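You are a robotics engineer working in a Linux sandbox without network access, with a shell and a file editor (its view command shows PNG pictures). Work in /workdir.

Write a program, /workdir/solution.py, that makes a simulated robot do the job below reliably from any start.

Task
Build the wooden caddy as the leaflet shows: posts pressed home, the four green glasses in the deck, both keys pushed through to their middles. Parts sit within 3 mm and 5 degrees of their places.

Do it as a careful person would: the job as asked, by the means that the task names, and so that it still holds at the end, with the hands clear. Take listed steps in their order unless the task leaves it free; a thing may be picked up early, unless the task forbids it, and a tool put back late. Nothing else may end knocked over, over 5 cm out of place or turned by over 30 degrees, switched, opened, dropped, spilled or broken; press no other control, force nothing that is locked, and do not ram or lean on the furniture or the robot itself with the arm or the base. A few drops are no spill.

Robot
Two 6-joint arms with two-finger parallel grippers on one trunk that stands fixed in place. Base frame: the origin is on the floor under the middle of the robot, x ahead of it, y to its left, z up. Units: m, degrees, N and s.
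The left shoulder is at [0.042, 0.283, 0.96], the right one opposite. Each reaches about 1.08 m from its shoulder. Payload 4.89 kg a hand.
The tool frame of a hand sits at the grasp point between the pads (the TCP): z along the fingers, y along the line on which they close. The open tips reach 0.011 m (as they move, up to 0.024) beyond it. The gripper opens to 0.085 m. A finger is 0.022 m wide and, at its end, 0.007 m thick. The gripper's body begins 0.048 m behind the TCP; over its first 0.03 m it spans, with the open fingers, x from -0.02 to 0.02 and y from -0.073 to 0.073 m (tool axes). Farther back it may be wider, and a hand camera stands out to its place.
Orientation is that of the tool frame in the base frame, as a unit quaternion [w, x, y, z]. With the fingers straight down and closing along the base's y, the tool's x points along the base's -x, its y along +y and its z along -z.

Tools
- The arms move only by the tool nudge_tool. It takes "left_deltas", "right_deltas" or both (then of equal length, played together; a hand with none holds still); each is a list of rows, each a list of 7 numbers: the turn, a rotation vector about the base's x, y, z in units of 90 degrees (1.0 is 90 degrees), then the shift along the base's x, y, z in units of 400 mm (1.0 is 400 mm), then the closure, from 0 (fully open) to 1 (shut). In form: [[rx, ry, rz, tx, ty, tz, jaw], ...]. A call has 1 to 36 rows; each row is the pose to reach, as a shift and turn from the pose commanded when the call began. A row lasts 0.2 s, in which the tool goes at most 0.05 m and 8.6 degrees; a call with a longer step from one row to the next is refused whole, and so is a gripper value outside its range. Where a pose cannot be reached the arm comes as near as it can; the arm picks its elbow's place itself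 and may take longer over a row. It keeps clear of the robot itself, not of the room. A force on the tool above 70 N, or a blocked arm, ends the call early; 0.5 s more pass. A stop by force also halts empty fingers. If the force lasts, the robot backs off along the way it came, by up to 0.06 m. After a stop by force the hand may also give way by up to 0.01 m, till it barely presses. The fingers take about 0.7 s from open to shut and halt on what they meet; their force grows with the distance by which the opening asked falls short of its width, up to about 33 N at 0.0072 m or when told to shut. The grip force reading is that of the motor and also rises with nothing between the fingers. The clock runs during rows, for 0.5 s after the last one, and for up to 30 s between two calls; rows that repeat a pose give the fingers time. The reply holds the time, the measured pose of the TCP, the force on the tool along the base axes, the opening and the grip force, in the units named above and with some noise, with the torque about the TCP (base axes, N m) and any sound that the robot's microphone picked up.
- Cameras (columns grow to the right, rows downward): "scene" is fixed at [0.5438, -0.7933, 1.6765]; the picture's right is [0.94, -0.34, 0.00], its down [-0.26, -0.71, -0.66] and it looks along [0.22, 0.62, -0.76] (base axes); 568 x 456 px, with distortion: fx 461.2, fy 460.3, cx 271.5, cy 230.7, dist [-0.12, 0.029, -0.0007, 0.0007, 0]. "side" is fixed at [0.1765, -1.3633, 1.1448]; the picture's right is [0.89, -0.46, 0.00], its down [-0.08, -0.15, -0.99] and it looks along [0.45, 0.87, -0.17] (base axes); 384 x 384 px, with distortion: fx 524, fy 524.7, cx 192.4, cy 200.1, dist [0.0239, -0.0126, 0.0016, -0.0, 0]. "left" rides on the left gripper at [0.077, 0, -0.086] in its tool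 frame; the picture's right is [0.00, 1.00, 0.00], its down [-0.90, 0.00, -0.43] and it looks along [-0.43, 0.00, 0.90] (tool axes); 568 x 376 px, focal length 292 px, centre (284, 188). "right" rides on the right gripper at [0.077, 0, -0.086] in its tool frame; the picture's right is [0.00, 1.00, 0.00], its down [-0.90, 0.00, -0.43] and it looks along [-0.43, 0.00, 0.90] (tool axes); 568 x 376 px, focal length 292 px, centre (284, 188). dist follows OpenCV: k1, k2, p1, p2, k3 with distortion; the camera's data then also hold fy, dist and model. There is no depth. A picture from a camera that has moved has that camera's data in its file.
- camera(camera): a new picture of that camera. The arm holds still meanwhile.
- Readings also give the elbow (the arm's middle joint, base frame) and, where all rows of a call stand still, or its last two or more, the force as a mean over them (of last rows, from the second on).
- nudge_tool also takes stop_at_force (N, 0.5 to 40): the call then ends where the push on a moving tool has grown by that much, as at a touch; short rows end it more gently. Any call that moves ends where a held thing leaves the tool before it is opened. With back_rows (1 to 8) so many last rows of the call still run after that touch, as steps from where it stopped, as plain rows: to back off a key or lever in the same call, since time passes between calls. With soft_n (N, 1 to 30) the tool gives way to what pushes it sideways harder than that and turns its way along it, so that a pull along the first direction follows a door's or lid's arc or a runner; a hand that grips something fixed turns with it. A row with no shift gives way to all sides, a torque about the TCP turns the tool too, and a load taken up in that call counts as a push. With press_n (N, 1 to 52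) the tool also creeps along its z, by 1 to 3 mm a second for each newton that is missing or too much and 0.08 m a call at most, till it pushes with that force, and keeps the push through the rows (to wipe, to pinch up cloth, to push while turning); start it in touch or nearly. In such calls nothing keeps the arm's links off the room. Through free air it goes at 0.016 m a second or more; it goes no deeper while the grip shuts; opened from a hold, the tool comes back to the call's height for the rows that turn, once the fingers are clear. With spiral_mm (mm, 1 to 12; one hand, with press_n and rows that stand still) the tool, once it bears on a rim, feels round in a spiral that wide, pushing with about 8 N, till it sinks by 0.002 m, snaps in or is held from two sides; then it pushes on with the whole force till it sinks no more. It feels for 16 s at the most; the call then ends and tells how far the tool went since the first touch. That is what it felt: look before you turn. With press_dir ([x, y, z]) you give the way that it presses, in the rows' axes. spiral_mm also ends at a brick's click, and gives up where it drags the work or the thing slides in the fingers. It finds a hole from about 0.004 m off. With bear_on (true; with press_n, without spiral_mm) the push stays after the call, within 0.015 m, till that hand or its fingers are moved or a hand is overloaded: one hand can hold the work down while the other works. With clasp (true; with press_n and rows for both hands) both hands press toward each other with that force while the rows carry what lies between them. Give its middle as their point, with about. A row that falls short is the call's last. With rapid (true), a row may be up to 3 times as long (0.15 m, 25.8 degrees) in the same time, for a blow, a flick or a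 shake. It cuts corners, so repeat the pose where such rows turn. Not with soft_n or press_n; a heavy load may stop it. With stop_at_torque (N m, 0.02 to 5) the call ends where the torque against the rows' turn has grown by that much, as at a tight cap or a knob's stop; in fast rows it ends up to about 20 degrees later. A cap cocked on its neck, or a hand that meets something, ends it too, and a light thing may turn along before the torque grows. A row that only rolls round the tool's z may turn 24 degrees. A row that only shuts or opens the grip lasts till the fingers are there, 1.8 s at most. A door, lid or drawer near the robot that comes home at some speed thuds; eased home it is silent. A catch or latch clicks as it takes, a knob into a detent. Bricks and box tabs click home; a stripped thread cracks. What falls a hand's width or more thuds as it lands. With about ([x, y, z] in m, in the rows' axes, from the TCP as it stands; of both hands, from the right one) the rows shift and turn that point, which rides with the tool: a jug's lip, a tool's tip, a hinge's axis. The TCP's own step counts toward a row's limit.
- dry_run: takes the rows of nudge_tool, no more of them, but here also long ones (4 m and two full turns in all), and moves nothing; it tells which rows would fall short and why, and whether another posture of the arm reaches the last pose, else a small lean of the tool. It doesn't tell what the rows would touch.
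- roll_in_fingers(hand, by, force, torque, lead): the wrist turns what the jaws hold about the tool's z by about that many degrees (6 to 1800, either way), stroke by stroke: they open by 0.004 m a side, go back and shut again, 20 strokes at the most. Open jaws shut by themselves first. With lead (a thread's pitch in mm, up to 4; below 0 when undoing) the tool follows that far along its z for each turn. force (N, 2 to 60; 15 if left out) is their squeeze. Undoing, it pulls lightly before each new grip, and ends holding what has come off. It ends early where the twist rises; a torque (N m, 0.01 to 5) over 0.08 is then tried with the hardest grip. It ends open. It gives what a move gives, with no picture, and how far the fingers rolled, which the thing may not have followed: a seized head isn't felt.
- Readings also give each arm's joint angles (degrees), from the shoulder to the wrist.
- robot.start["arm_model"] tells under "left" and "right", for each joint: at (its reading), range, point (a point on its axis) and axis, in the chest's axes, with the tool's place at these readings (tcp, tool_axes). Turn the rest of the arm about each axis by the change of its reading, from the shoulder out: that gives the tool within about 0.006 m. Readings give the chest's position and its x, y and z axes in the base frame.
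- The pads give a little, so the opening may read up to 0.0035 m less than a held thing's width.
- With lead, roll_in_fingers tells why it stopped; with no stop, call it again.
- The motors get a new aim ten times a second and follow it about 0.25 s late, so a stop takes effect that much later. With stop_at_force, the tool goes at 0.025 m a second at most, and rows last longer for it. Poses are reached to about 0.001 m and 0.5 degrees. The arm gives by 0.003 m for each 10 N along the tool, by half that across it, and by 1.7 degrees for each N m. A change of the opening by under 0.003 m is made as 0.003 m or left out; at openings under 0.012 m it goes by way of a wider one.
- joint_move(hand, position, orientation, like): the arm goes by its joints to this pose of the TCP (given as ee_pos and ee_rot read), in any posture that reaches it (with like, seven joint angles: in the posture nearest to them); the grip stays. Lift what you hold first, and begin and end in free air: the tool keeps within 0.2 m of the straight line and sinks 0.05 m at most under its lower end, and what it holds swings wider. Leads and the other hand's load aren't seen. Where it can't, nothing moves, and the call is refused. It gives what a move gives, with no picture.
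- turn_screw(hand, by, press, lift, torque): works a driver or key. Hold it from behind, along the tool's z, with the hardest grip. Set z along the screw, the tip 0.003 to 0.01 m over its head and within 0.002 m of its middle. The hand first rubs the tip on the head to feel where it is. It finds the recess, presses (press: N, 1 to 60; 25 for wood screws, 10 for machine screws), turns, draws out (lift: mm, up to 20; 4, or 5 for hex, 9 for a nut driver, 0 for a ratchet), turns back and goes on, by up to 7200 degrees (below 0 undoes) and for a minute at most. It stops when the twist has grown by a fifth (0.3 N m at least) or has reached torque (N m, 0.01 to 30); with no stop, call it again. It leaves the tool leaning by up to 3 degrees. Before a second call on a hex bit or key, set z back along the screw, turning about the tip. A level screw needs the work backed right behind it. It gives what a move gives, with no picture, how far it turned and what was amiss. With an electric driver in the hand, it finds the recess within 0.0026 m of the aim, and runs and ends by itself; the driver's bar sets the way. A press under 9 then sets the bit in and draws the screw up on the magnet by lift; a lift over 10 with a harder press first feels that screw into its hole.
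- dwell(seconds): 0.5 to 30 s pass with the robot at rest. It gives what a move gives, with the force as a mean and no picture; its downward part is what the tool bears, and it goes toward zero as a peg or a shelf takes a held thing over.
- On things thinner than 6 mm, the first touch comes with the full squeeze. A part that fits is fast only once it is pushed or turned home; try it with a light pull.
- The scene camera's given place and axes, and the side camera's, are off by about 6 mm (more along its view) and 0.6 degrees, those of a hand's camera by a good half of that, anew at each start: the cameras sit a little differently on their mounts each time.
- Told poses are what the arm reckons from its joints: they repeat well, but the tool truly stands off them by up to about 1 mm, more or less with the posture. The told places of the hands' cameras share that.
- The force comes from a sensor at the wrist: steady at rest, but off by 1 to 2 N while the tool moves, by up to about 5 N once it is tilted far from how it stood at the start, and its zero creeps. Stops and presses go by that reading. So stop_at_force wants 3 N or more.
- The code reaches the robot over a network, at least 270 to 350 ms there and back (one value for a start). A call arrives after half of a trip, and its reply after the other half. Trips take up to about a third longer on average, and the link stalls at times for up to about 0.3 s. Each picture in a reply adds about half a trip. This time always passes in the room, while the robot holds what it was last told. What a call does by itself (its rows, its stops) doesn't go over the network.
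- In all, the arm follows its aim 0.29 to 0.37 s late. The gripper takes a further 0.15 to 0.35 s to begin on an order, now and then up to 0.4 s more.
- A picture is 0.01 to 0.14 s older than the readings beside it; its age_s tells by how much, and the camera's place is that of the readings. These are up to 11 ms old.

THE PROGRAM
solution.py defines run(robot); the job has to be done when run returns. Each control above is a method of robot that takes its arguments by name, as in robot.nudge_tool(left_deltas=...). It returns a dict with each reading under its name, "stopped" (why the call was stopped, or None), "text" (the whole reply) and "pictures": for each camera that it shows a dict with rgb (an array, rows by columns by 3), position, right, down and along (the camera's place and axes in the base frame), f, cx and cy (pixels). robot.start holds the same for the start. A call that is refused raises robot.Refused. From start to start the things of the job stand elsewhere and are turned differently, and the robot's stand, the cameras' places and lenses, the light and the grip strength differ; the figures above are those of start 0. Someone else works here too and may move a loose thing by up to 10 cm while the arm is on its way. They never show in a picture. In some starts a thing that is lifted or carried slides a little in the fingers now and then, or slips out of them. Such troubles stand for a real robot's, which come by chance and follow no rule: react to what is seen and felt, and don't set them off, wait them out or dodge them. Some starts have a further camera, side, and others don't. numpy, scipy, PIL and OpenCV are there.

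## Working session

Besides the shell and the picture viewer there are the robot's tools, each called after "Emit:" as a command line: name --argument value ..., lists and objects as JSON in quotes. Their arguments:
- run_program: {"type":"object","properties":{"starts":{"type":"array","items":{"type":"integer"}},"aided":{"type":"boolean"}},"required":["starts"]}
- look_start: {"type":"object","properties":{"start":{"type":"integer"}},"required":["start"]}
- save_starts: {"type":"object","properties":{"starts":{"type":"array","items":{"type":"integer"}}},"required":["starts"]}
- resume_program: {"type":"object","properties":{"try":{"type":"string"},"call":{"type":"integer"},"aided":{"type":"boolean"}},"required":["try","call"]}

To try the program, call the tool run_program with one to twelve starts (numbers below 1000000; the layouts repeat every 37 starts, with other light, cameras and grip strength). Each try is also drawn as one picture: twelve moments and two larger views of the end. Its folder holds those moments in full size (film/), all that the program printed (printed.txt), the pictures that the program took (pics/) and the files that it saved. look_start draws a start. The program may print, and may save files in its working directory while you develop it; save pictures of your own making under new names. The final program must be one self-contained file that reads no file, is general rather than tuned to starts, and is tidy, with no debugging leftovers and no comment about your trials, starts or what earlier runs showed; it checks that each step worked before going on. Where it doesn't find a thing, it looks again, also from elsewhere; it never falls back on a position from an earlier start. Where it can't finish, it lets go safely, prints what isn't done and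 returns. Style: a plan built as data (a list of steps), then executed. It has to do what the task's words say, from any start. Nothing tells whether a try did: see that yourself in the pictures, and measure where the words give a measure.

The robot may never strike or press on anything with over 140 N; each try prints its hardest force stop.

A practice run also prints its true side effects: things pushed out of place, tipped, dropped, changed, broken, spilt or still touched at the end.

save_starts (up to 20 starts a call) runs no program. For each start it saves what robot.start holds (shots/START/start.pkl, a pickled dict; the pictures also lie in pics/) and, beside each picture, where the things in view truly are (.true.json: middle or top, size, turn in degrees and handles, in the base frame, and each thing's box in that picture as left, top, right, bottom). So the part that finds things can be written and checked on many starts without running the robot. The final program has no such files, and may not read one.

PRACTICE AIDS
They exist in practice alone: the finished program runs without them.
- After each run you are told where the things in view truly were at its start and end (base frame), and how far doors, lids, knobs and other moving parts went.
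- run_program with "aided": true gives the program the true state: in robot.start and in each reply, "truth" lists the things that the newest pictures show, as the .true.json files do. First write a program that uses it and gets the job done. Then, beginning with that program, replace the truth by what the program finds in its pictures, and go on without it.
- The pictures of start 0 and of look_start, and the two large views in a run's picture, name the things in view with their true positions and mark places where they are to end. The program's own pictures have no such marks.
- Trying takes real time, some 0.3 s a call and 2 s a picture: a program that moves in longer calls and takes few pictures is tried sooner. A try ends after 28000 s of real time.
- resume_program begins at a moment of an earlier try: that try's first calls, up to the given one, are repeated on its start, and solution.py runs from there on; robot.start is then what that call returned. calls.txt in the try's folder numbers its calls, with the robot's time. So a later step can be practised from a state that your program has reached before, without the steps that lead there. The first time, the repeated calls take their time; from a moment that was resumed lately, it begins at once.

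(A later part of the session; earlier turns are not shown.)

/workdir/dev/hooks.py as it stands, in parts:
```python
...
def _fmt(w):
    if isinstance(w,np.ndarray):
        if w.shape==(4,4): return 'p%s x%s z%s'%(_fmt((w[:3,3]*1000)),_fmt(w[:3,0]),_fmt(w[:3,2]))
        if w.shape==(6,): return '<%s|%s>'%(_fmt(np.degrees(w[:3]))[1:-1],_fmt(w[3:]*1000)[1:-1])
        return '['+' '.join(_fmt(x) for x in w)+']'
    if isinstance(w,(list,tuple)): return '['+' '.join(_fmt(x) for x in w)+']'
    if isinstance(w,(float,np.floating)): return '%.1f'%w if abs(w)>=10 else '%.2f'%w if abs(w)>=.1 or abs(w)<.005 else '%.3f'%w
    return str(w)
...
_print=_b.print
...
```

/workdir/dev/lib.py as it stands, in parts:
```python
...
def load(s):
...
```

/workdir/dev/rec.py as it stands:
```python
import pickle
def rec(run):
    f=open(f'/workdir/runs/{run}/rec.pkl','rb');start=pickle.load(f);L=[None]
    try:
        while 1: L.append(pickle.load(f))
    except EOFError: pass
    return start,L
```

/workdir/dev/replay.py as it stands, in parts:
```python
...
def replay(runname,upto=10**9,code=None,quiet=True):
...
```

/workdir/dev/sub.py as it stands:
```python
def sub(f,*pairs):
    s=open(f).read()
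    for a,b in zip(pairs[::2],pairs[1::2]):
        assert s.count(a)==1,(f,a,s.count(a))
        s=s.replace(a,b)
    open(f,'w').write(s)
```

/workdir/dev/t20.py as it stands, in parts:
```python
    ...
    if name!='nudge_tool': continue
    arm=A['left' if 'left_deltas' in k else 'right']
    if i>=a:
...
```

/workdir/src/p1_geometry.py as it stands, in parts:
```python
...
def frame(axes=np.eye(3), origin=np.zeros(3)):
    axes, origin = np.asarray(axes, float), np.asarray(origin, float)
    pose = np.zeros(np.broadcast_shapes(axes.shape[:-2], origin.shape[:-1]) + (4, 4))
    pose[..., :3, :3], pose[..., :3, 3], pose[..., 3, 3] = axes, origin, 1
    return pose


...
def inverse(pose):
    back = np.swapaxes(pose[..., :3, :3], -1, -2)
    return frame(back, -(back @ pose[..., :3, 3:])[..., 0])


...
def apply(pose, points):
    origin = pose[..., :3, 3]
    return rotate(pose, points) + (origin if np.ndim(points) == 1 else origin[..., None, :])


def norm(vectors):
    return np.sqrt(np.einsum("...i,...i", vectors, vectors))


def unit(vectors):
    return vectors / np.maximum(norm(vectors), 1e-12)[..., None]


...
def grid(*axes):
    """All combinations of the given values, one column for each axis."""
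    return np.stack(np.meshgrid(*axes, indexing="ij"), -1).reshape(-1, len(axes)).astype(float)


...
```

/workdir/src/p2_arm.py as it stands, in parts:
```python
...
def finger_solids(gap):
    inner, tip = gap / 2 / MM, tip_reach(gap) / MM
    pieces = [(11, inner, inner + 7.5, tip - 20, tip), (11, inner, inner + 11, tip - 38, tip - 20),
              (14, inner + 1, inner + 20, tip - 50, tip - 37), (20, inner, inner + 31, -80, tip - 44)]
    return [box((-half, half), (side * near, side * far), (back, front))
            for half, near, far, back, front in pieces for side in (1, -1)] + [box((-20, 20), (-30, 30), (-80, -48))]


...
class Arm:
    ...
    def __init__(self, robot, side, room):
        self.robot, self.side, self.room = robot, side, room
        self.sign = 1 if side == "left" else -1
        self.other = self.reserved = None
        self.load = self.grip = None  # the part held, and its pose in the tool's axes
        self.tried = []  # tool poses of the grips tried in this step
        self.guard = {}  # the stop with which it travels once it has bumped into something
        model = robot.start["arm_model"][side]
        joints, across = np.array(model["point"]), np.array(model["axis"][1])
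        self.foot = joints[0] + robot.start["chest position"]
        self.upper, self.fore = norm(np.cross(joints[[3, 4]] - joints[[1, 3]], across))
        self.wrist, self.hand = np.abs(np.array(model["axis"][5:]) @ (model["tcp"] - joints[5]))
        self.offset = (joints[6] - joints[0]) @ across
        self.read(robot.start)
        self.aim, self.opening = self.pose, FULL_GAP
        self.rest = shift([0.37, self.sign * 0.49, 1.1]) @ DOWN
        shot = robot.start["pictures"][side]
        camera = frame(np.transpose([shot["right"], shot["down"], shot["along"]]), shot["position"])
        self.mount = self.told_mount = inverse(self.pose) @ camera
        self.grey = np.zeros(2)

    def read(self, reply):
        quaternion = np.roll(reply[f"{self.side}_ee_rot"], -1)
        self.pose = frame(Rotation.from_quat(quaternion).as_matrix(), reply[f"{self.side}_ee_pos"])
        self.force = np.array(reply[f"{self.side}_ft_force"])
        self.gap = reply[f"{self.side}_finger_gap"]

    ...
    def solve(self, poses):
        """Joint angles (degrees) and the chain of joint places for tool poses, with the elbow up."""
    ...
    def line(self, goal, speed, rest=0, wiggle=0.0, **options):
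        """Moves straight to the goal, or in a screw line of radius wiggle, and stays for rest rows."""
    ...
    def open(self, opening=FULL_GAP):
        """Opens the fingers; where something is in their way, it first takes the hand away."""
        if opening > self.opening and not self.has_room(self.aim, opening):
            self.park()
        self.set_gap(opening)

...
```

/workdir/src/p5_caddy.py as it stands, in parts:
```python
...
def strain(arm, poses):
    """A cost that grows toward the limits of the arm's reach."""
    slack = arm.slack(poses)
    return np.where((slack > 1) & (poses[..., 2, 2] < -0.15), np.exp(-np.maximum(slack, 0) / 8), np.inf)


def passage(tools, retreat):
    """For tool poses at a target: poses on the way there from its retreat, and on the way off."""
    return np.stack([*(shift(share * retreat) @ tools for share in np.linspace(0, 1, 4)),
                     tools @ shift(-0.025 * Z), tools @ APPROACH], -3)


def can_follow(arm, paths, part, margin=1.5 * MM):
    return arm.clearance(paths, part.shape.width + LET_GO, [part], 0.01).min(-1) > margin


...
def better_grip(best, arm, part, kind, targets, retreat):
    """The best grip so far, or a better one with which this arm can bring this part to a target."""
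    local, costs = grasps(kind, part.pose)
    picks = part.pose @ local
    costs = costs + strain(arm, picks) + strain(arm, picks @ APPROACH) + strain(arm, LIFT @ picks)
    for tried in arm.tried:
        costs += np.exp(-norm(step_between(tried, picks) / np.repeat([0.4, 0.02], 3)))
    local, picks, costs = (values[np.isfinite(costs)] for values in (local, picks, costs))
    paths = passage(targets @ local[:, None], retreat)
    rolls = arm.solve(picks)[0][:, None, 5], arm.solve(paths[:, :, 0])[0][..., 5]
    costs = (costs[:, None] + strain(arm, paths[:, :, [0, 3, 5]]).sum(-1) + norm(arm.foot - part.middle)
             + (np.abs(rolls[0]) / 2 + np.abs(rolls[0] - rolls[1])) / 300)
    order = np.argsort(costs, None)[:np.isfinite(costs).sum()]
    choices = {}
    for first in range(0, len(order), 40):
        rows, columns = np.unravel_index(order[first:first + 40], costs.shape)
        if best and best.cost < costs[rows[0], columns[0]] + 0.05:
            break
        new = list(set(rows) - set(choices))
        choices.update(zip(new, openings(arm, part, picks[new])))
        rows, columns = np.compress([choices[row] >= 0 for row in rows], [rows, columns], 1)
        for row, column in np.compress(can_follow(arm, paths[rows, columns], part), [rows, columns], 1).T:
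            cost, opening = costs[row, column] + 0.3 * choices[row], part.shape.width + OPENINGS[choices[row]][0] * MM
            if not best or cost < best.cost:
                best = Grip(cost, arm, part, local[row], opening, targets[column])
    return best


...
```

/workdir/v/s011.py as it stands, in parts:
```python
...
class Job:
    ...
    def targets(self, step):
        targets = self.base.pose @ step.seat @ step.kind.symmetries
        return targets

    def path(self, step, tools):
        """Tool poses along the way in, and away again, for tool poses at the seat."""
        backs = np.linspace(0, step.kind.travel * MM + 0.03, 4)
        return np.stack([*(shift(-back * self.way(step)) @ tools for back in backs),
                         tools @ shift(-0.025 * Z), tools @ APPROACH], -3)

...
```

```bash
cd /workdir && free -m; nproc; dmesg 2>/dev/null | tail -5; cat dev/t19.py; cat dev/replay.py; cat /sys/fs/cgroup/memory.max /sys/fs/cgroup/memory.events 2>/dev/null; ulimit -a | grep -i -E 'mem|cpu'
```

```text
               total        used        free      shared  buff/cache   available
Mem:            3984         353        3494          13         361        3631
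Swap:              0           0           0
2
# replays a resumed run from one of its checkpoints through the present code: RUN FIRSTCALL CHECKPOINT UPTO
exec(open('dev/replay.py').read());exec(open('dev/hooks.py').read())
r,first,n,upto=sys.argv[1],*map(int,sys.argv[2:5])
_,L=rec(r);start=rec(sys.argv[5] if len(sys.argv)>5 else r)[0];d=pickle.load(open(f'runs/{r}/cp.pkl','rb'))[n];_N[0]=n
class Done(BaseException): pass
class R:
    Refused=KeyError
    def __getattr__(s,name):
        def call(**k):
            _N[0]+=1
            if _N[0]>upto or L[_N[0]-first][0]!=name: _print('stop',_N[0]);raise Done
            return L[_N[0]-first][2]
        return call
R.start=start
try: resumed(restore(R(),d))
except Done: pass
# replays a run's recorded replies through its own (or the present) code; keeps overlays of each likeness call
import sys,os,re
os.environ['REPLAY']='1'
sys.path.insert(0,'/workdir/dev')
from rec import rec
exec(open('/workdir/dev/lib.py').read())
def replay(runname,upto=10**9,code=None,quiet=True):
    start,L=rec(runname);G=globals()
    if code: exec(open(code).read().split('# ---- DEV HOOKS')[0],G)
    exec(open('/workdir/dev/hooks.py').read(),G)
    if quiet: G['note']=lambda *a:None
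    class Done(BaseException): pass
    class R:
        Refused=KeyError
        def __getattr__(s,n):
            def call(**k):
                if _N[0]+1>=min(len(L),upto+1): raise Done
                _N[0]+=1
                if L[_N[0]][0]!=n: _print('DIVERGED',_N[0]);raise Done
                return L[_N[0]][2]
            return call
    R.start=start;J=[];snaps={}
    oi=Job.__init__
    def init(s,r): oi(s,r);J.append(s)
    Job.__init__=init
    op=Picture.__init__
    def pinit(s,*a): op(s,*a);s.n=_N[0]
    Picture.__init__=pinit
    ol=likeness
    def lk(part,pics):
        if part in J[0].room.parts:
            for p in pics: snaps[p.n]=(p,[p.project(p.outline(q)[0]) for q in J[0].room.known()],part,part.pose)
        return ol(part,pics)
    G['likeness']=lk
    om,og=Job.measure,Job.gauge
    def me(s,arm,pics,*a,**k):
        try: return om(s,arm,pics,*a,**k)
        finally:
            if arm.load and s.caddy.base.pose is not None: lk(arm.load,pics)
    def ga(s,place,part,guesses,pics):
        v=og(s,place,part,guesses,pics);lk(part,pics);return v
    Job.measure,Job.gauge=me,ga
    try: _run(R())
    except (Done,SystemError): pass
    return J[0],snaps,L
def over(snap,s=2,crop=None):
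    p,pts,part,pose=snap
    im=cv2.resize(np.clip(p.rgb[...,::-1]*(95/p.rgb.mean()),0,255).astype(np.uint8),None,fx=s,fy=s,interpolation=cv2.INTER_CUBIC)
    for q in np.vstack(pts): cv2.circle(im,tuple(np.round(((q+.5)*s-.5)*16).astype(int)),12,(0,255,0),-1,cv2.LINE_AA,4)
    if crop:
        c=np.clip(p.project(pose[:3,3])*s-crop/2,0,p.size*s-crop).astype(int);im=im[c[1]:c[1]+crop,c[0]:c[0]+crop]
    return im
max locked memory           (kbytes, -l) 8192
max memory size             (kbytes, -m) unlimited
cpu time                   (seconds, -t) unlimited
virtual memory              (kbytes, -v) unlimited
```

```bash
cd /workdir && cat dev/sub.py && python3 - <<'E'
exec(open('dev/sub.py').read())
sub('src/p5_caddy.py','''    paths = passage(targets @ local[:, None], retreat)
    rolls = arm.solve(picks)[0][:, None, 5], arm.solve(paths[:, :, 0])[0][..., 5]
    costs = (costs[:, None] + strain(arm, paths[:, :, [0, 3, 5]]).sum(-1) + norm(arm.foot - part.middle)
             + (np.abs(rolls[0]) / 2 + np.abs(rolls[0] - rolls[1])) / 300)
''','''    rolls = arm.solve(picks)[0][:, 5]
    costs = costs + norm(arm.foot - part.middle) + np.abs(rolls) / 600
    costs = np.transpose([costs + delivery_cost(arm, target @ local, retreat, rolls) for target in targets])
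''','''        for row, column in np.compress(can_follow(arm, paths[rows, columns], part), [rows, columns], 1).T:
''','''        free = can_follow(arm, passage(targets[columns] @ local[rows], retreat), part)
        for row, column in zip(rows[free], columns[free]):
''','''def can_follow(''','''def delivery_cost(arm, tools, retreat, rolls):
    """How poor tool poses at a target are for an arm whose last joint comes from these rolls."""
    return strain(arm, passage(tools, retreat)[:, [0, 3, 5]]).sum(-1) + np.abs(arm.solve(tools)[0][:, 5] - rolls) / 300


def can_follow(''')
E
python3 dev/t24.py 019_start108 | tail -2; sed -n '/#9[0-9] CHECKPOINT lower\|#10[0-9] CHECKPOINT lower/,/#345/p' runs/019_start103/notes.txt | grep -v plausible | cut -c1-200
```

```text
def sub(f,*pairs):
    s=open(f).read()
    for a,b in zip(pairs[::2],pairs[1::2]):
        assert s.count(a)==1,(f,a,s.count(a))
        s=s.replace(a,b)
    open(f,'w').write(s)
118 put glass 1 in the deck (385, 461) 49
end 119 (385, 461)
#99 CHECKPOINT lower the deck over the posts
#99 grip 1.86
#103 pick left deck 0.83 <0.093 -0.006 0.00|-0.016 0.57 -0.13> p[735.2 32.7 793.9] x[0.00 -0.97 0.26] z[-0.00 -0.26 -0.97] 0.082
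#107 gap 0.058 None
#112 measure [[0.67 0.79] [0.67 0.79] [0.67 0.79]] <-0.083 -0.020 0.011|-0.086 0.096 0.39> <-0.00 0.012 0.29|0.76 -0.00 0.40>
#116 measure [[0.64 0.78] [0.64 0.78] [0.64 0.78]] <0.00 -0.10 -0.031|0.34 0.074 -0.37> <0.018 -0.008 -0.048|0.36 -0.22 0.21>
#117 entry <-0.014 0.13 0.13|0.28 0.85 0.38>
#118 slid 95.1 [-1.60 -0.20 -0.90]
#122 measure [[0.65 0.78] [0.65 0.78] [0.65 0.78]] <-0.15 -0.014 -0.072|-0.017 0.020 -0.022> <-0.008 0.011 -0.065|-0.48 0.33 0.031>
#123 entry <-0.12 0.053 0.024|-0.46 0.53 -0.18>
#124 slid 0.61 [-2.00 0.80 6.00]
#129 gauge [0.66 0.28 0.12 0.075 0.15] caddy <0.00 -0.013 -0.13|-0.15 -0.25 0.36>
#129 confirm <0.030 0.88 -0.051|0.49 0.19 -0.64>
#129 CHECKPOINT put glass 1 in the deck
#129 grip 1.34
#132 pick right glass 0.54 <-0.019 0.036 -0.00|-0.86 -0.18 0.097> p[655.9 -287.5 830.6] x[-0.91 -0.00 -0.42] z[0.42 -0.00 -0.91] 0.070
#136 gap 0.045 None
#141 measure [[0.64 0.68] [0.65 0.68] [0.66 0.68]] <-0.058 -0.56 0.00|-1.87 0.42 2.07> <-0.008 -0.015 -0.072|0.19 0.70 -0.028>
#145 measure [[0.62 0.69] [0.62 0.69] [0.62 0.69]] <-0.090 -0.11 -0.075|0.22 0.15 -0.44> <0.006 -0.015 -0.045|0.18 -0.11 0.065>
#146 entry <0.095 0.11 -0.11|0.057 0.025 0.50>
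#147 slid 0.42 [-1.00 0.40 4.60]
#152 gauge [0.50 0.45 0.45 0.26 0.26] caddy <-0.011 -0.28 0.025|0.23 0.030 -0.00>
#152 confirm <0.75 0.067 -0.00|0.37 -0.11 -0.14>
#152 CHECKPOINT put glass 2 in the deck
#152 grip 1.16
#155 pick right glass 0.64 <-0.17 0.10 -0.006|0.070 0.32 -0.10> p[739.2 -214.8 830.9] x[-0.84 -0.48 -0.26] z[0.22 0.13 -0.97] 0.070
#159 gap 0.045 None
#164 measure [[0.68 0.69] [0.69 0.69] [0.69 0.69]] <0.20 -0.010 -0.058|-0.21 0.074 0.065> <-0.030 -0.00 0.030|-0.51 -0.010 0.033>
#168 measure [[0.62 0.70] [0.62 0.70] [0.62 0.70]] <0.10 -0.11 -0.028|-0.028 -0.045 -0.044> <-0.022 -0.00 -0.007|0.072 0.23 0.12>
#169 entry <-0.014 0.13 -0.35|0.72 -0.41 -0.49>
#170 slid 0.20 [-0.70 0.50 5.40]
#175 gauge [0.58 0.53 0.53 0.54 0.091] caddy <-0.039 -0.52 0.042|0.45 -0.59 -0.52>
#175 confirm <-0.44 0.64 -0.020|-0.21 0.40 0.63>
#175 CHECKPOINT put glass 3 in the deck
#175 grip 2.27
#179 pick right glass 0.67 <-0.41 0.062 0.65|0.42 0.52 -0.19> p[747.9 -387.2 789.5] x[0.081 0.56 0.83] z[0.12 0.82 -0.56] 0.070
#183 gap 0.045 None
#189 measure [[0.62 0.69] [0.63 0.69] [0.61 0.69]] <0.98 -0.44 -0.63|-1.11 0.48 0.35> <0.024 -0.013 0.11|0.23 -1.38 -0.054>
#193 measure [[0.58 0.71] [0.58 0.70] [0.59 0.71]] <-0.24 -0.18 0.10|-0.030 0.16 0.22> <0.013 -0.00 0.053|-0.12 0.43 0.041>
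#194 entry <-0.21 0.069 -0.085|-0.25 0.24 0.53>
#195 slid 0.62 [-1.10 0.50 4.40]
#199 gauge [0.52 0.44 0.40 0.16 0.19] caddy <-0.025 -1.25 -0.76|-0.78 -2.90 1.49>
#199 confirm <2.01 2.00 0.74|1.74 -2.53 -2.30>
#205 gauge [0.36 0.28 0.26 0.13 0.14] caddy <0.022 -0.21 -0.032|0.26 -3.74 0.54>
#205 confirm <2.98 -1.00 0.64|1.04 1.65 0.60>
#205 PRINT put glass 3 in the deck: the glass does not sit in its place
#205 CHECKPOINT put glass 3 in the deck
#205 search 2 [caddy glass]
#224 examined glass 0.067 p[659.9 122.7 807.9] x[0.060 1.00 0.048] z[-0.00 -0.048 1.00]
#224 search 7 [glass]
#247 examined glass 0.26 p[886.9 503.0 771.1] x[-0.091 -0.99 0.056] z[0.00 0.056 1.00]
#254 examined glass 0.24 p[997.3 138.1 771.6] x[0.060 0.99 -0.11] z[0.006 0.11 0.99]
#261 examined glass 0.22 p[894.2 287.6 800.6] x[-0.017 -1.00 -0.086] z[0.00 -0.086 1.00]
#261 search 7 [glass]
#280 gauge [0.58 0.53 0.52 0.50 0.099] caddy <0.015 -0.23 0.035|0.97 0.51 -0.13>
#280 confirm <0.36 0.50 -0.043|-1.04 0.73 0.57>
#284 gauge [0.58 0.52 0.51 0.49 0.13] caddy <0.013 -0.37 0.078|1.11 0.94 0.14>
#284 confirm <0.44 0.89 -0.086|-1.09 0.83 0.94>
#284 CHECKPOINT put glass 4 in the deck
#284 grip 2.70
#287 pick right glass 0.48 <-0.30 -0.00 0.44|0.11 0.21 -0.23> p[910.8 -387.3 789.5] x[-0.008 0.57 0.82] z[-0.011 0.82 -0.57] 0.070
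#291 gap 0.044 None
#299 measure [[0.51 0.56] [0.50 0.56] [0.53 0.58]] <0.78 0.68 -0.47|-0.10 -0.23 0.66> <-0.00 -0.014 -0.14|0.87 0.62 0.36>
#303 measure [[0.53 0.53] [0.53 0.55] [0.53 0.54]] <-0.16 -0.55 0.16|-0.28 -0.18 0.50> <-0.00 -0.010 0.048|-0.045 0.30 0.24>
#304 entry <0.29 0.27 0.19|0.18 0.026 0.088>
#305 slid 0.63 [0.00 -0.10 2.90]
#310 gauge [0.57 0.52 0.52 0.13 0.21] caddy <-0.047 -0.63 0.079|0.71 0.30 0.13>
#310 confirm <-0.59 0.70 -0.064|-0.64 0.023 -0.62>
#310 CHECKPOINT lay the handle on the posts
#310 grip 2.23
#315 pick right handle 0.86 <0.047 -0.00 -0.014|-0.11 0.66 -0.094> p[654.9 24.7 797.9] x[0.00 -0.91 -0.42] z[0.00 0.42 -0.91] 0.054
#319 gap 0.030 None
#324 measure [[0.76 0.74] [0.76 0.74] [0.76 0.74]] <0.071 -0.47 -0.061|0.00 0.25 -0.66> <0.019 -0.030 -0.11|-0.00 0.32 -0.031>
#328 measure [[0.71 0.75] [0.71 0.75] [0.71 0.75]] <0.075 -0.027 -0.024|-0.095 0.011 -0.016> <0.018 -0.019 0.041|-0.050 0.047 0.010>
#329 entry <0.23 0.27 -0.15|0.11 -0.71 -0.39>
#330 slid 35.1 [-2.00 -0.30 0.20]
#334 measure [[0.70 0.76] [0.71 0.76] [0.71 0.76]] <0.030 -0.071 -0.048|-0.13 -0.007 0.31> <0.014 -0.016 -0.00|0.30 0.037 0.17>
#335 entry <-0.096 -0.17 0.12|-0.16 -0.36 0.43>
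#336 slid 14.5 [-1.00 1.00 1.30]
#337 STOPPED stopped in row 3 (right hand): it sank and bears again, or is held from two sides; the commanded pose is now the measured one
#338 slid 0.098 [-0.60 0.60 5.50]
#343 gauge [0.59 0.54 0.54 0.34 0.24] caddy <-0.016 -0.41 0.078|0.36 2.68 -0.60>
#343 confirm <0.38 -0.46 0.14|-0.19 -1.94 -0.40>
#343 CHECKPOINT push the left key through
#343 grip 0.88
#346 pick left key 0.57 <0.010 0.11 -0.27|0.27 0.56 -0.007> p[854.3 315.3 800.8] x[-0.87 -0.00 -0.50] z[0.50 0.00 -0.87] 0.034
#350 gap 0.010 None
#355 measure [[0.64 0.77] [0.65 0.77] [0.65 0.76]] <-0.033 0.53 -0.00|-0.10 -0.20 -0.099> <0.00 -0.00 0.22|-0.49 -0.21 -0.15>
#359 measure [[0.56 0.72] [0.56 0.72] [0.55 0.72]] <-0.037 0.032 0.008|0.34 -0.046 -0.39> <-0.008 -0.00 -0.056|0.007 0.00 -0.084>
#360 entry <-0.27 0.071 0.16|0.16 -0.35 -0.18>
#363 gauge [0.57] caddy <-0.024 -0.24 -0.065|0.64 0.44 0.29>
#363 thread 31.5 32.5 [0.40 1.10 0.50]
#366 gauge [0.63] caddy <-0.017 -0.17 -0.10|0.22 0.53 -0.15>
#366 thread 0.83 0.71 [-0.30 1.20 1.00]
#371 gauge [0.57 0.52 0.16 0.15 0.15] caddy <-0.00 -0.20 -0.079|0.034 0.26 0.26>
#371 confirm <0.24 0.68 0.46|0.26 0.11 -0.81>
#371 CHECKPOINT push the right key through
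#371 grip 0.97
#374 pick left key 0.46 <0.005 0.097 -0.49|-0.15 0.27 -0.058> p[854.2 255.4 800.8] x[-0.87 0.00 -0.50] z[0.50 -0.00 -0.87] 0.034
#378 gap 0.010 None
#383 measure [[0.75 0.77] [0.72 0.77] [0.73 0.77]] <-0.046 0.39 0.028|0.064 -0.014 -0.010> <0.027 -0.017 -0.20|0.095 0.29 -0.27>
#387 measure [[0.69 0.77] [0.68 0.77] [0.68 0.78]] <-0.049 0.025 0.008|0.49 -0.21 -0.65> <0.008 -0.015 0.016|0.034 0.020 -0.023>
#388 entry <-0.085 -0.18 0.15|0.27 -0.15 0.22>
#391 gauge [0.67] caddy <-0.019 -0.27 0.079|-0.00 -0.10 0.31>
#391 thread 31.5 33.1 [-2.00 0.30 0.50]
#394 gauge [0.50] caddy <-0.014 -0.30 0.021|0.26 0.027 0.14>
#394 thread -0.21 -0.47 [-1.30 0.50 0.20]
#399 gauge [0.57 0.51 0.51 0.15 0.17] caddy <-0.014 -0.37 0.060|0.073 -0.052 0.13>
#399 confirm <0.77 0.18 -0.40|2.01 0.009 -0.64>
#403 gauge [0.60 0.55 0.16 0.17 0.095] caddy <-0.009 -0.11 0.096|0.35 0.97 0.30>
#403 confirm <-0.91 -0.00 -0.60|0.75 -0.21 -0.98>
#403 CHECKPOINT check the left key again
#407 gauge [0.63 0.58 0.56 0.12 0.14] caddy <-0.00 -0.043 0.00|-0.49 0.80 -0.10>
#407 confirm <-0.83 0.028 0.005|-0.36 -0.15 -0.93>
#407 CHECKPOINT take the hands away
#409 PRINT The caddy is built.
#409 END real 1315 cpu 110
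```

```bash
cd /workdir && cat dev/rec.py; ls runs/019_start103/pics | sed -n '40,60p' | tr '\n' ' '; cat > dev/t25.py <<'E'
# readings around calls, and a montage of the pictures among them: RUN FROM TO
exec(open('dev/replay.py').read());exec(open('dev/hooks.py').read())
start,L=rec(sys.argv[1]);ims=[]
for n in range(int(sys.argv[2]),int(sys.argv[3])+1):
    name,k,o=L[n]
    if name=='camera':
        im=o['pictures'][k['camera']]['rgb'][...,::-1];im=np.clip(im*(110/im.mean()),0,255).astype(np.uint8).copy();cv2.putText(im,'%d %s'%(n,k['camera']),(4,16),0,.55,(0,255,255),1);ims.append(im);continue
    s='left' if 'left_deltas' in k else 'right'
    p=frame(Rotation.from_quat(np.roll(o[s+'_ee_rot'],-1)).as_matrix(),o[s+'_ee_pos'])
    _print(n,s,len(k[s+'_deltas']),{a:b for a,b in k.items() if 'deltas' not in a},_fmt(p),'F',_fmt(o[s+'_ft_force']),'gap',o[s+'_finger_gap'],(o['stopped'] or '')[:40])
if ims:
    ims+=[0*ims[0]]*(len(ims)%2);cv2.imwrite('v/m.png',np.vstack([np.hstack(ims[i:i+2]) for i in range(0,len(ims),2)]))
E
python3 dev/t25.py 019_start103 190 205
```

```text
import pickle
def rec(run):
    f=open(f'/workdir/runs/{run}/rec.pkl','rb');start=pickle.load(f);L=[None]
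    try:
        while 1: L.append(pickle.load(f))
    except EOFError: pass
    return start,L
048_right.png 051_right.json 051_right.png 055_left.json 055_left.png 066_right.json 066_right.png 067_left.json 067_left.png 071_left.json 071_left.png 072_right.json 072_right.png 079_left.json 079_left.png 080_right.json 080_right.png 092_left.json 092_left.png 103_right.json 103_right.png 190 right 4 {} p[846.6 -5.20 896.2] x[-0.62 -0.61 -0.49] z[0.34 0.36 -0.87] F [0.00 1.30 -0.20] gap 0.0448 
191 right 3 {} p[845.8 -5.70 889.9] x[-0.62 -0.61 -0.49] z[0.34 0.36 -0.87] F [-0.40 0.90 -0.20] gap 0.0448 
194 right 2 {} p[846.6 -5.30 885.4] x[-0.62 -0.61 -0.49] z[0.34 0.36 -0.87] F [-0.20 1.20 -0.40] gap 0.0448 
195 right 14 {'stop_at_force': 8} p[846.5 -5.00 850.5] x[-0.62 -0.61 -0.50] z[0.34 0.36 -0.87] F [-1.10 0.50 4.40] gap 0.0448 
196 right 1 {} p[846.5 -5.00 850.5] x[-0.62 -0.61 -0.50] z[0.34 0.36 -0.87] F [-0.10 1.10 0.60] gap 0.0514 
197 right 8 {} p[825.7 -26.4 899.2] x[-0.62 -0.61 -0.49] z[0.34 0.36 -0.87] F [0.00 0.40 -0.20] gap 0.0514 
200 left 4 {} p[792.3 67.1 872.8] x[-0.44 -0.72 0.55] z[0.63 -0.67 -0.38] F [-3.10 5.90 -0.20] gap 0.0851 
202 right 29 {} p[370.0 -490.4 1100.6] x[-1.00 0.00 -0.00] z[0.00 0.00 -1.00] F [0.00 0.30 -0.80] gap 0.0514 
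203 right 1 {} p[370.0 -490.4 1100.6] x[-1.00 0.00 -0.00] z[0.00 -0.00 -1.00] F [0.00 0.60 -0.80] gap 0.0851 
204 right 26 {} p[789.4 -72.4 956.8] x[-0.93 0.00 -0.37] z[0.33 0.46 -0.83] F [-0.70 0.90 0.10] gap 0.0851 
```

View /workdir/v/m.png

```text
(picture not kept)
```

```bash
cd /workdir && cat > dev/t26.py <<'E'
# pictures that show the other hand's flat side, with the finger model drawn in
exec(open('dev/replay.py').read());exec(open('dev/hooks.py').read())
C=[]
P=lambda o,s:frame(Rotation.from_quat(np.roll(o[s+'_ee_rot'],-1)).as_matrix(),o[s+'_ee_pos'])
if not os.path.exists('v/hands.pkl'):
  for d in sorted(glob.glob('runs/01[89]_*')):
    start,L=rec(d[5:])
    for n,e in enumerate(L):
        if e and e[0]=='camera':
            s=e[1]['camera'];t='left' if s=='right' else 'right';o=e[2];sh=o['pictures'][s]
            cam=frame(np.transpose([sh['right'],sh['down'],sh['along']]),sh['position']);T=inverse(cam)@P(o,t)
            q=apply(T,np.array([[0,.07,-.075],[0,-.07,-.075],[0,0,-.075]]));px=q[:,:2]/q[:,2:]*292
            ins=(q[:,2]>0)&(np.abs(px)<[284,188]).all(1)
            if ins[:2].any(): C.append((abs(unit(q[2])@T[:3,0])+.2*ins.sum()-norm(q[2]),o[t+'_finger_gap'],T,sh['rgb'],d[5:]+' %d'%n))
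    C=[c for lo,hi in((0,.012),(.012,.035),(.035,.055),(.055,.09)) for c in sorted([c for c in C if lo<=c[1]<hi],key=lambda c:-c[0])[:3]]
  pickle.dump(C,open('v/hands.pkl','wb'))
C=pickle.load(open('v/hands.pkl','rb'));ims=[]
for v,g,T,rgb,name in [C[int(i)] for i in sys.argv[1:]] or C[::3]:
    s=2;im=cv2.resize((255*(rgb[...,::-1]/255)**.5).astype(np.uint8),None,fx=s,fy=s,interpolation=cv2.INTER_CUBIC)
    pr=lambda p:(lambda q:tuple(((q[:2]/q[2]*292+[284,188])*s).astype(int)))(apply(T,p))
    for m,h in finger_solids(g):
        K=grid((-1,1),(-1,1),(-1,1))
        for a,b in itertools.combinations(K,2):
            if (a!=b).sum()==1: cv2.line(im,pr(m+h*a),pr(m+h*b),(0,255,0),1,cv2.LINE_AA)
    c=np.clip(np.array(pr(np.array([0,0,-.05])))-[350,280],0,[1136-700,752-560]);im=im[c[1]:c[1]+560,c[0]:c[0]+700].copy()
    cv2.putText(im,'%s gap %.0f'%(name,g*1000),(4,550),0,.6,(0,255,255),2);ims.append(im)
ims+=[0*ims[0]]*(len(ims)%2);cv2.imwrite('v/m.png',np.vstack([np.hstack(ims[i:i+2]) for i in range(0,len(ims),2)]))
_print([(round(c[0],2),c[1],c[4]) for c in C])
E
python3 dev/t26.py
```

```text
Traceback (most recent call last):
  File "/workdir/dev/t26.py", line 11, in <module>
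    cam=frame(np.transpose([sh['right'],sh['down'],sh['along']]),sh['position']);T=inverse(cam)@P(o,t)
                                                                                                ~^^^^^
  File "/workdir/dev/t26.py", line 4, in <lambda>
    P=lambda o,s:frame(Rotation.from_quat(np.roll(o[s+'_ee_rot'],-1)).as_matrix(),o[s+'_ee_pos'])
                                                  ~^^^^^^^^^^^^^
KeyError: 'right_ee_rot'
```

View /workdir/v/m.png

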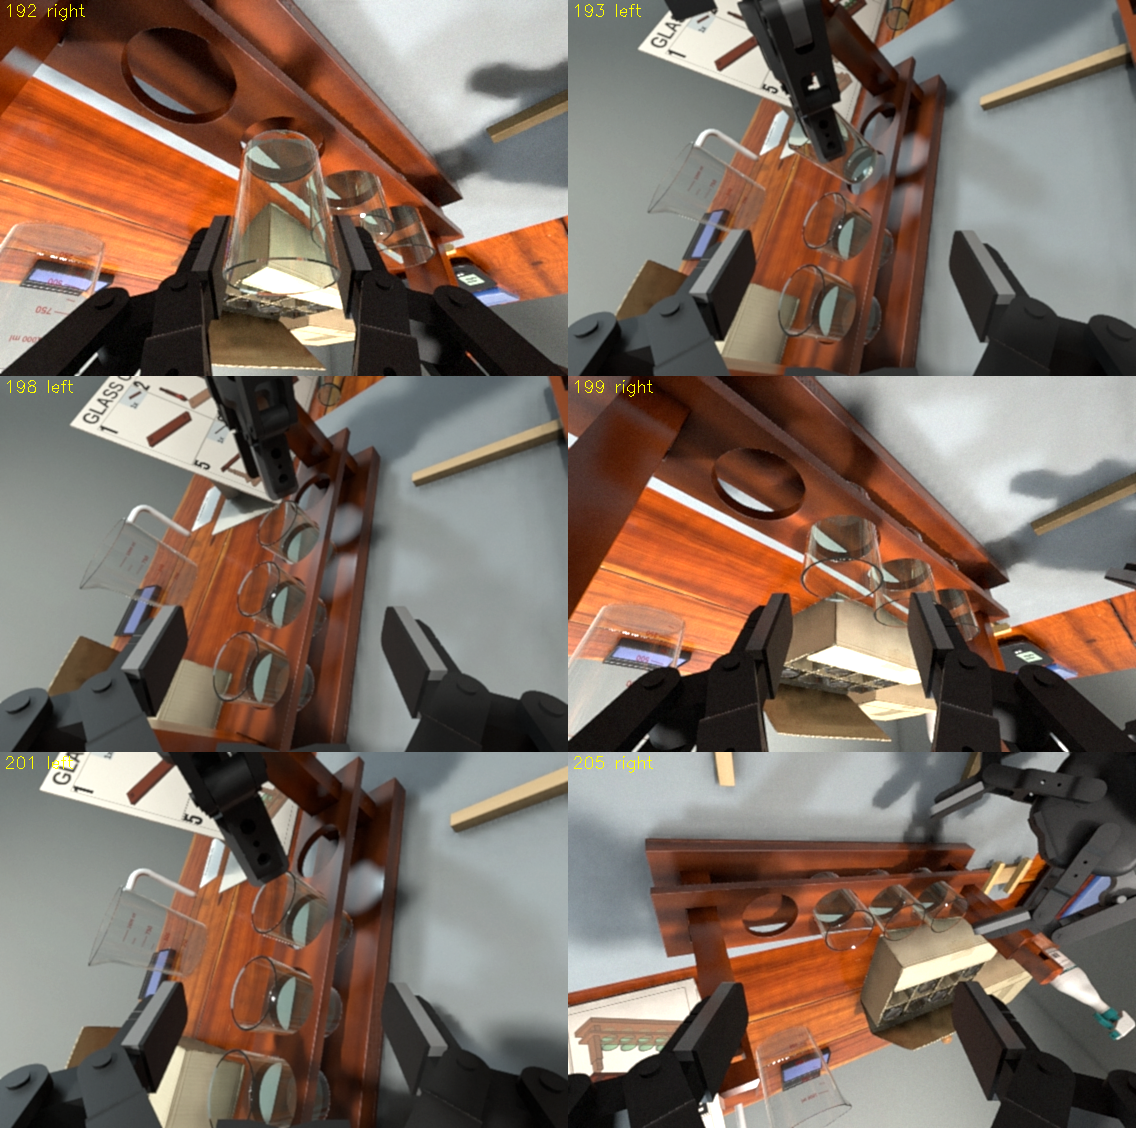

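```bash
cd /workdir && python3 - <<'E'
exec(open('dev/sub.py').read())
sub('dev/t26.py',"        if e and e[0]=='camera':","        if e and e[0]!='camera': o=e[2]\n        if e and e[0]=='camera':","o=e[2];sh=o['pictures'][s]","sh=e[2]['pictures'][s]")
E
python3 dev/t26.py
```

```text
[(np.float64(0.8), 0.01, '019_start89 299'), (np.float64(0.77), 0.0101, '019_start103 354'), (np.float64(0.76), 0.0101, '019_start103 382'), (np.float64(1.16), 0.0299, '019_start140 239'), (np.float64(1.16), 0.03, '018_start96 231'), (np.float64(1.16), 0.03, '018_start44 232'), (np.float64(1.26), 0.0448, '019_start105 218'), (np.float64(1.25), 0.0448, '019_start105 223'), (np.float64(1.24), 0.0448, '019_start105 245'), (np.float64(1.25), 0.0853, '019_start105 253'), (np.float64(1.23), 0.0847, '018_start96 189'), (np.float64(1.17), 0.0851, '018_start44 238')]
```

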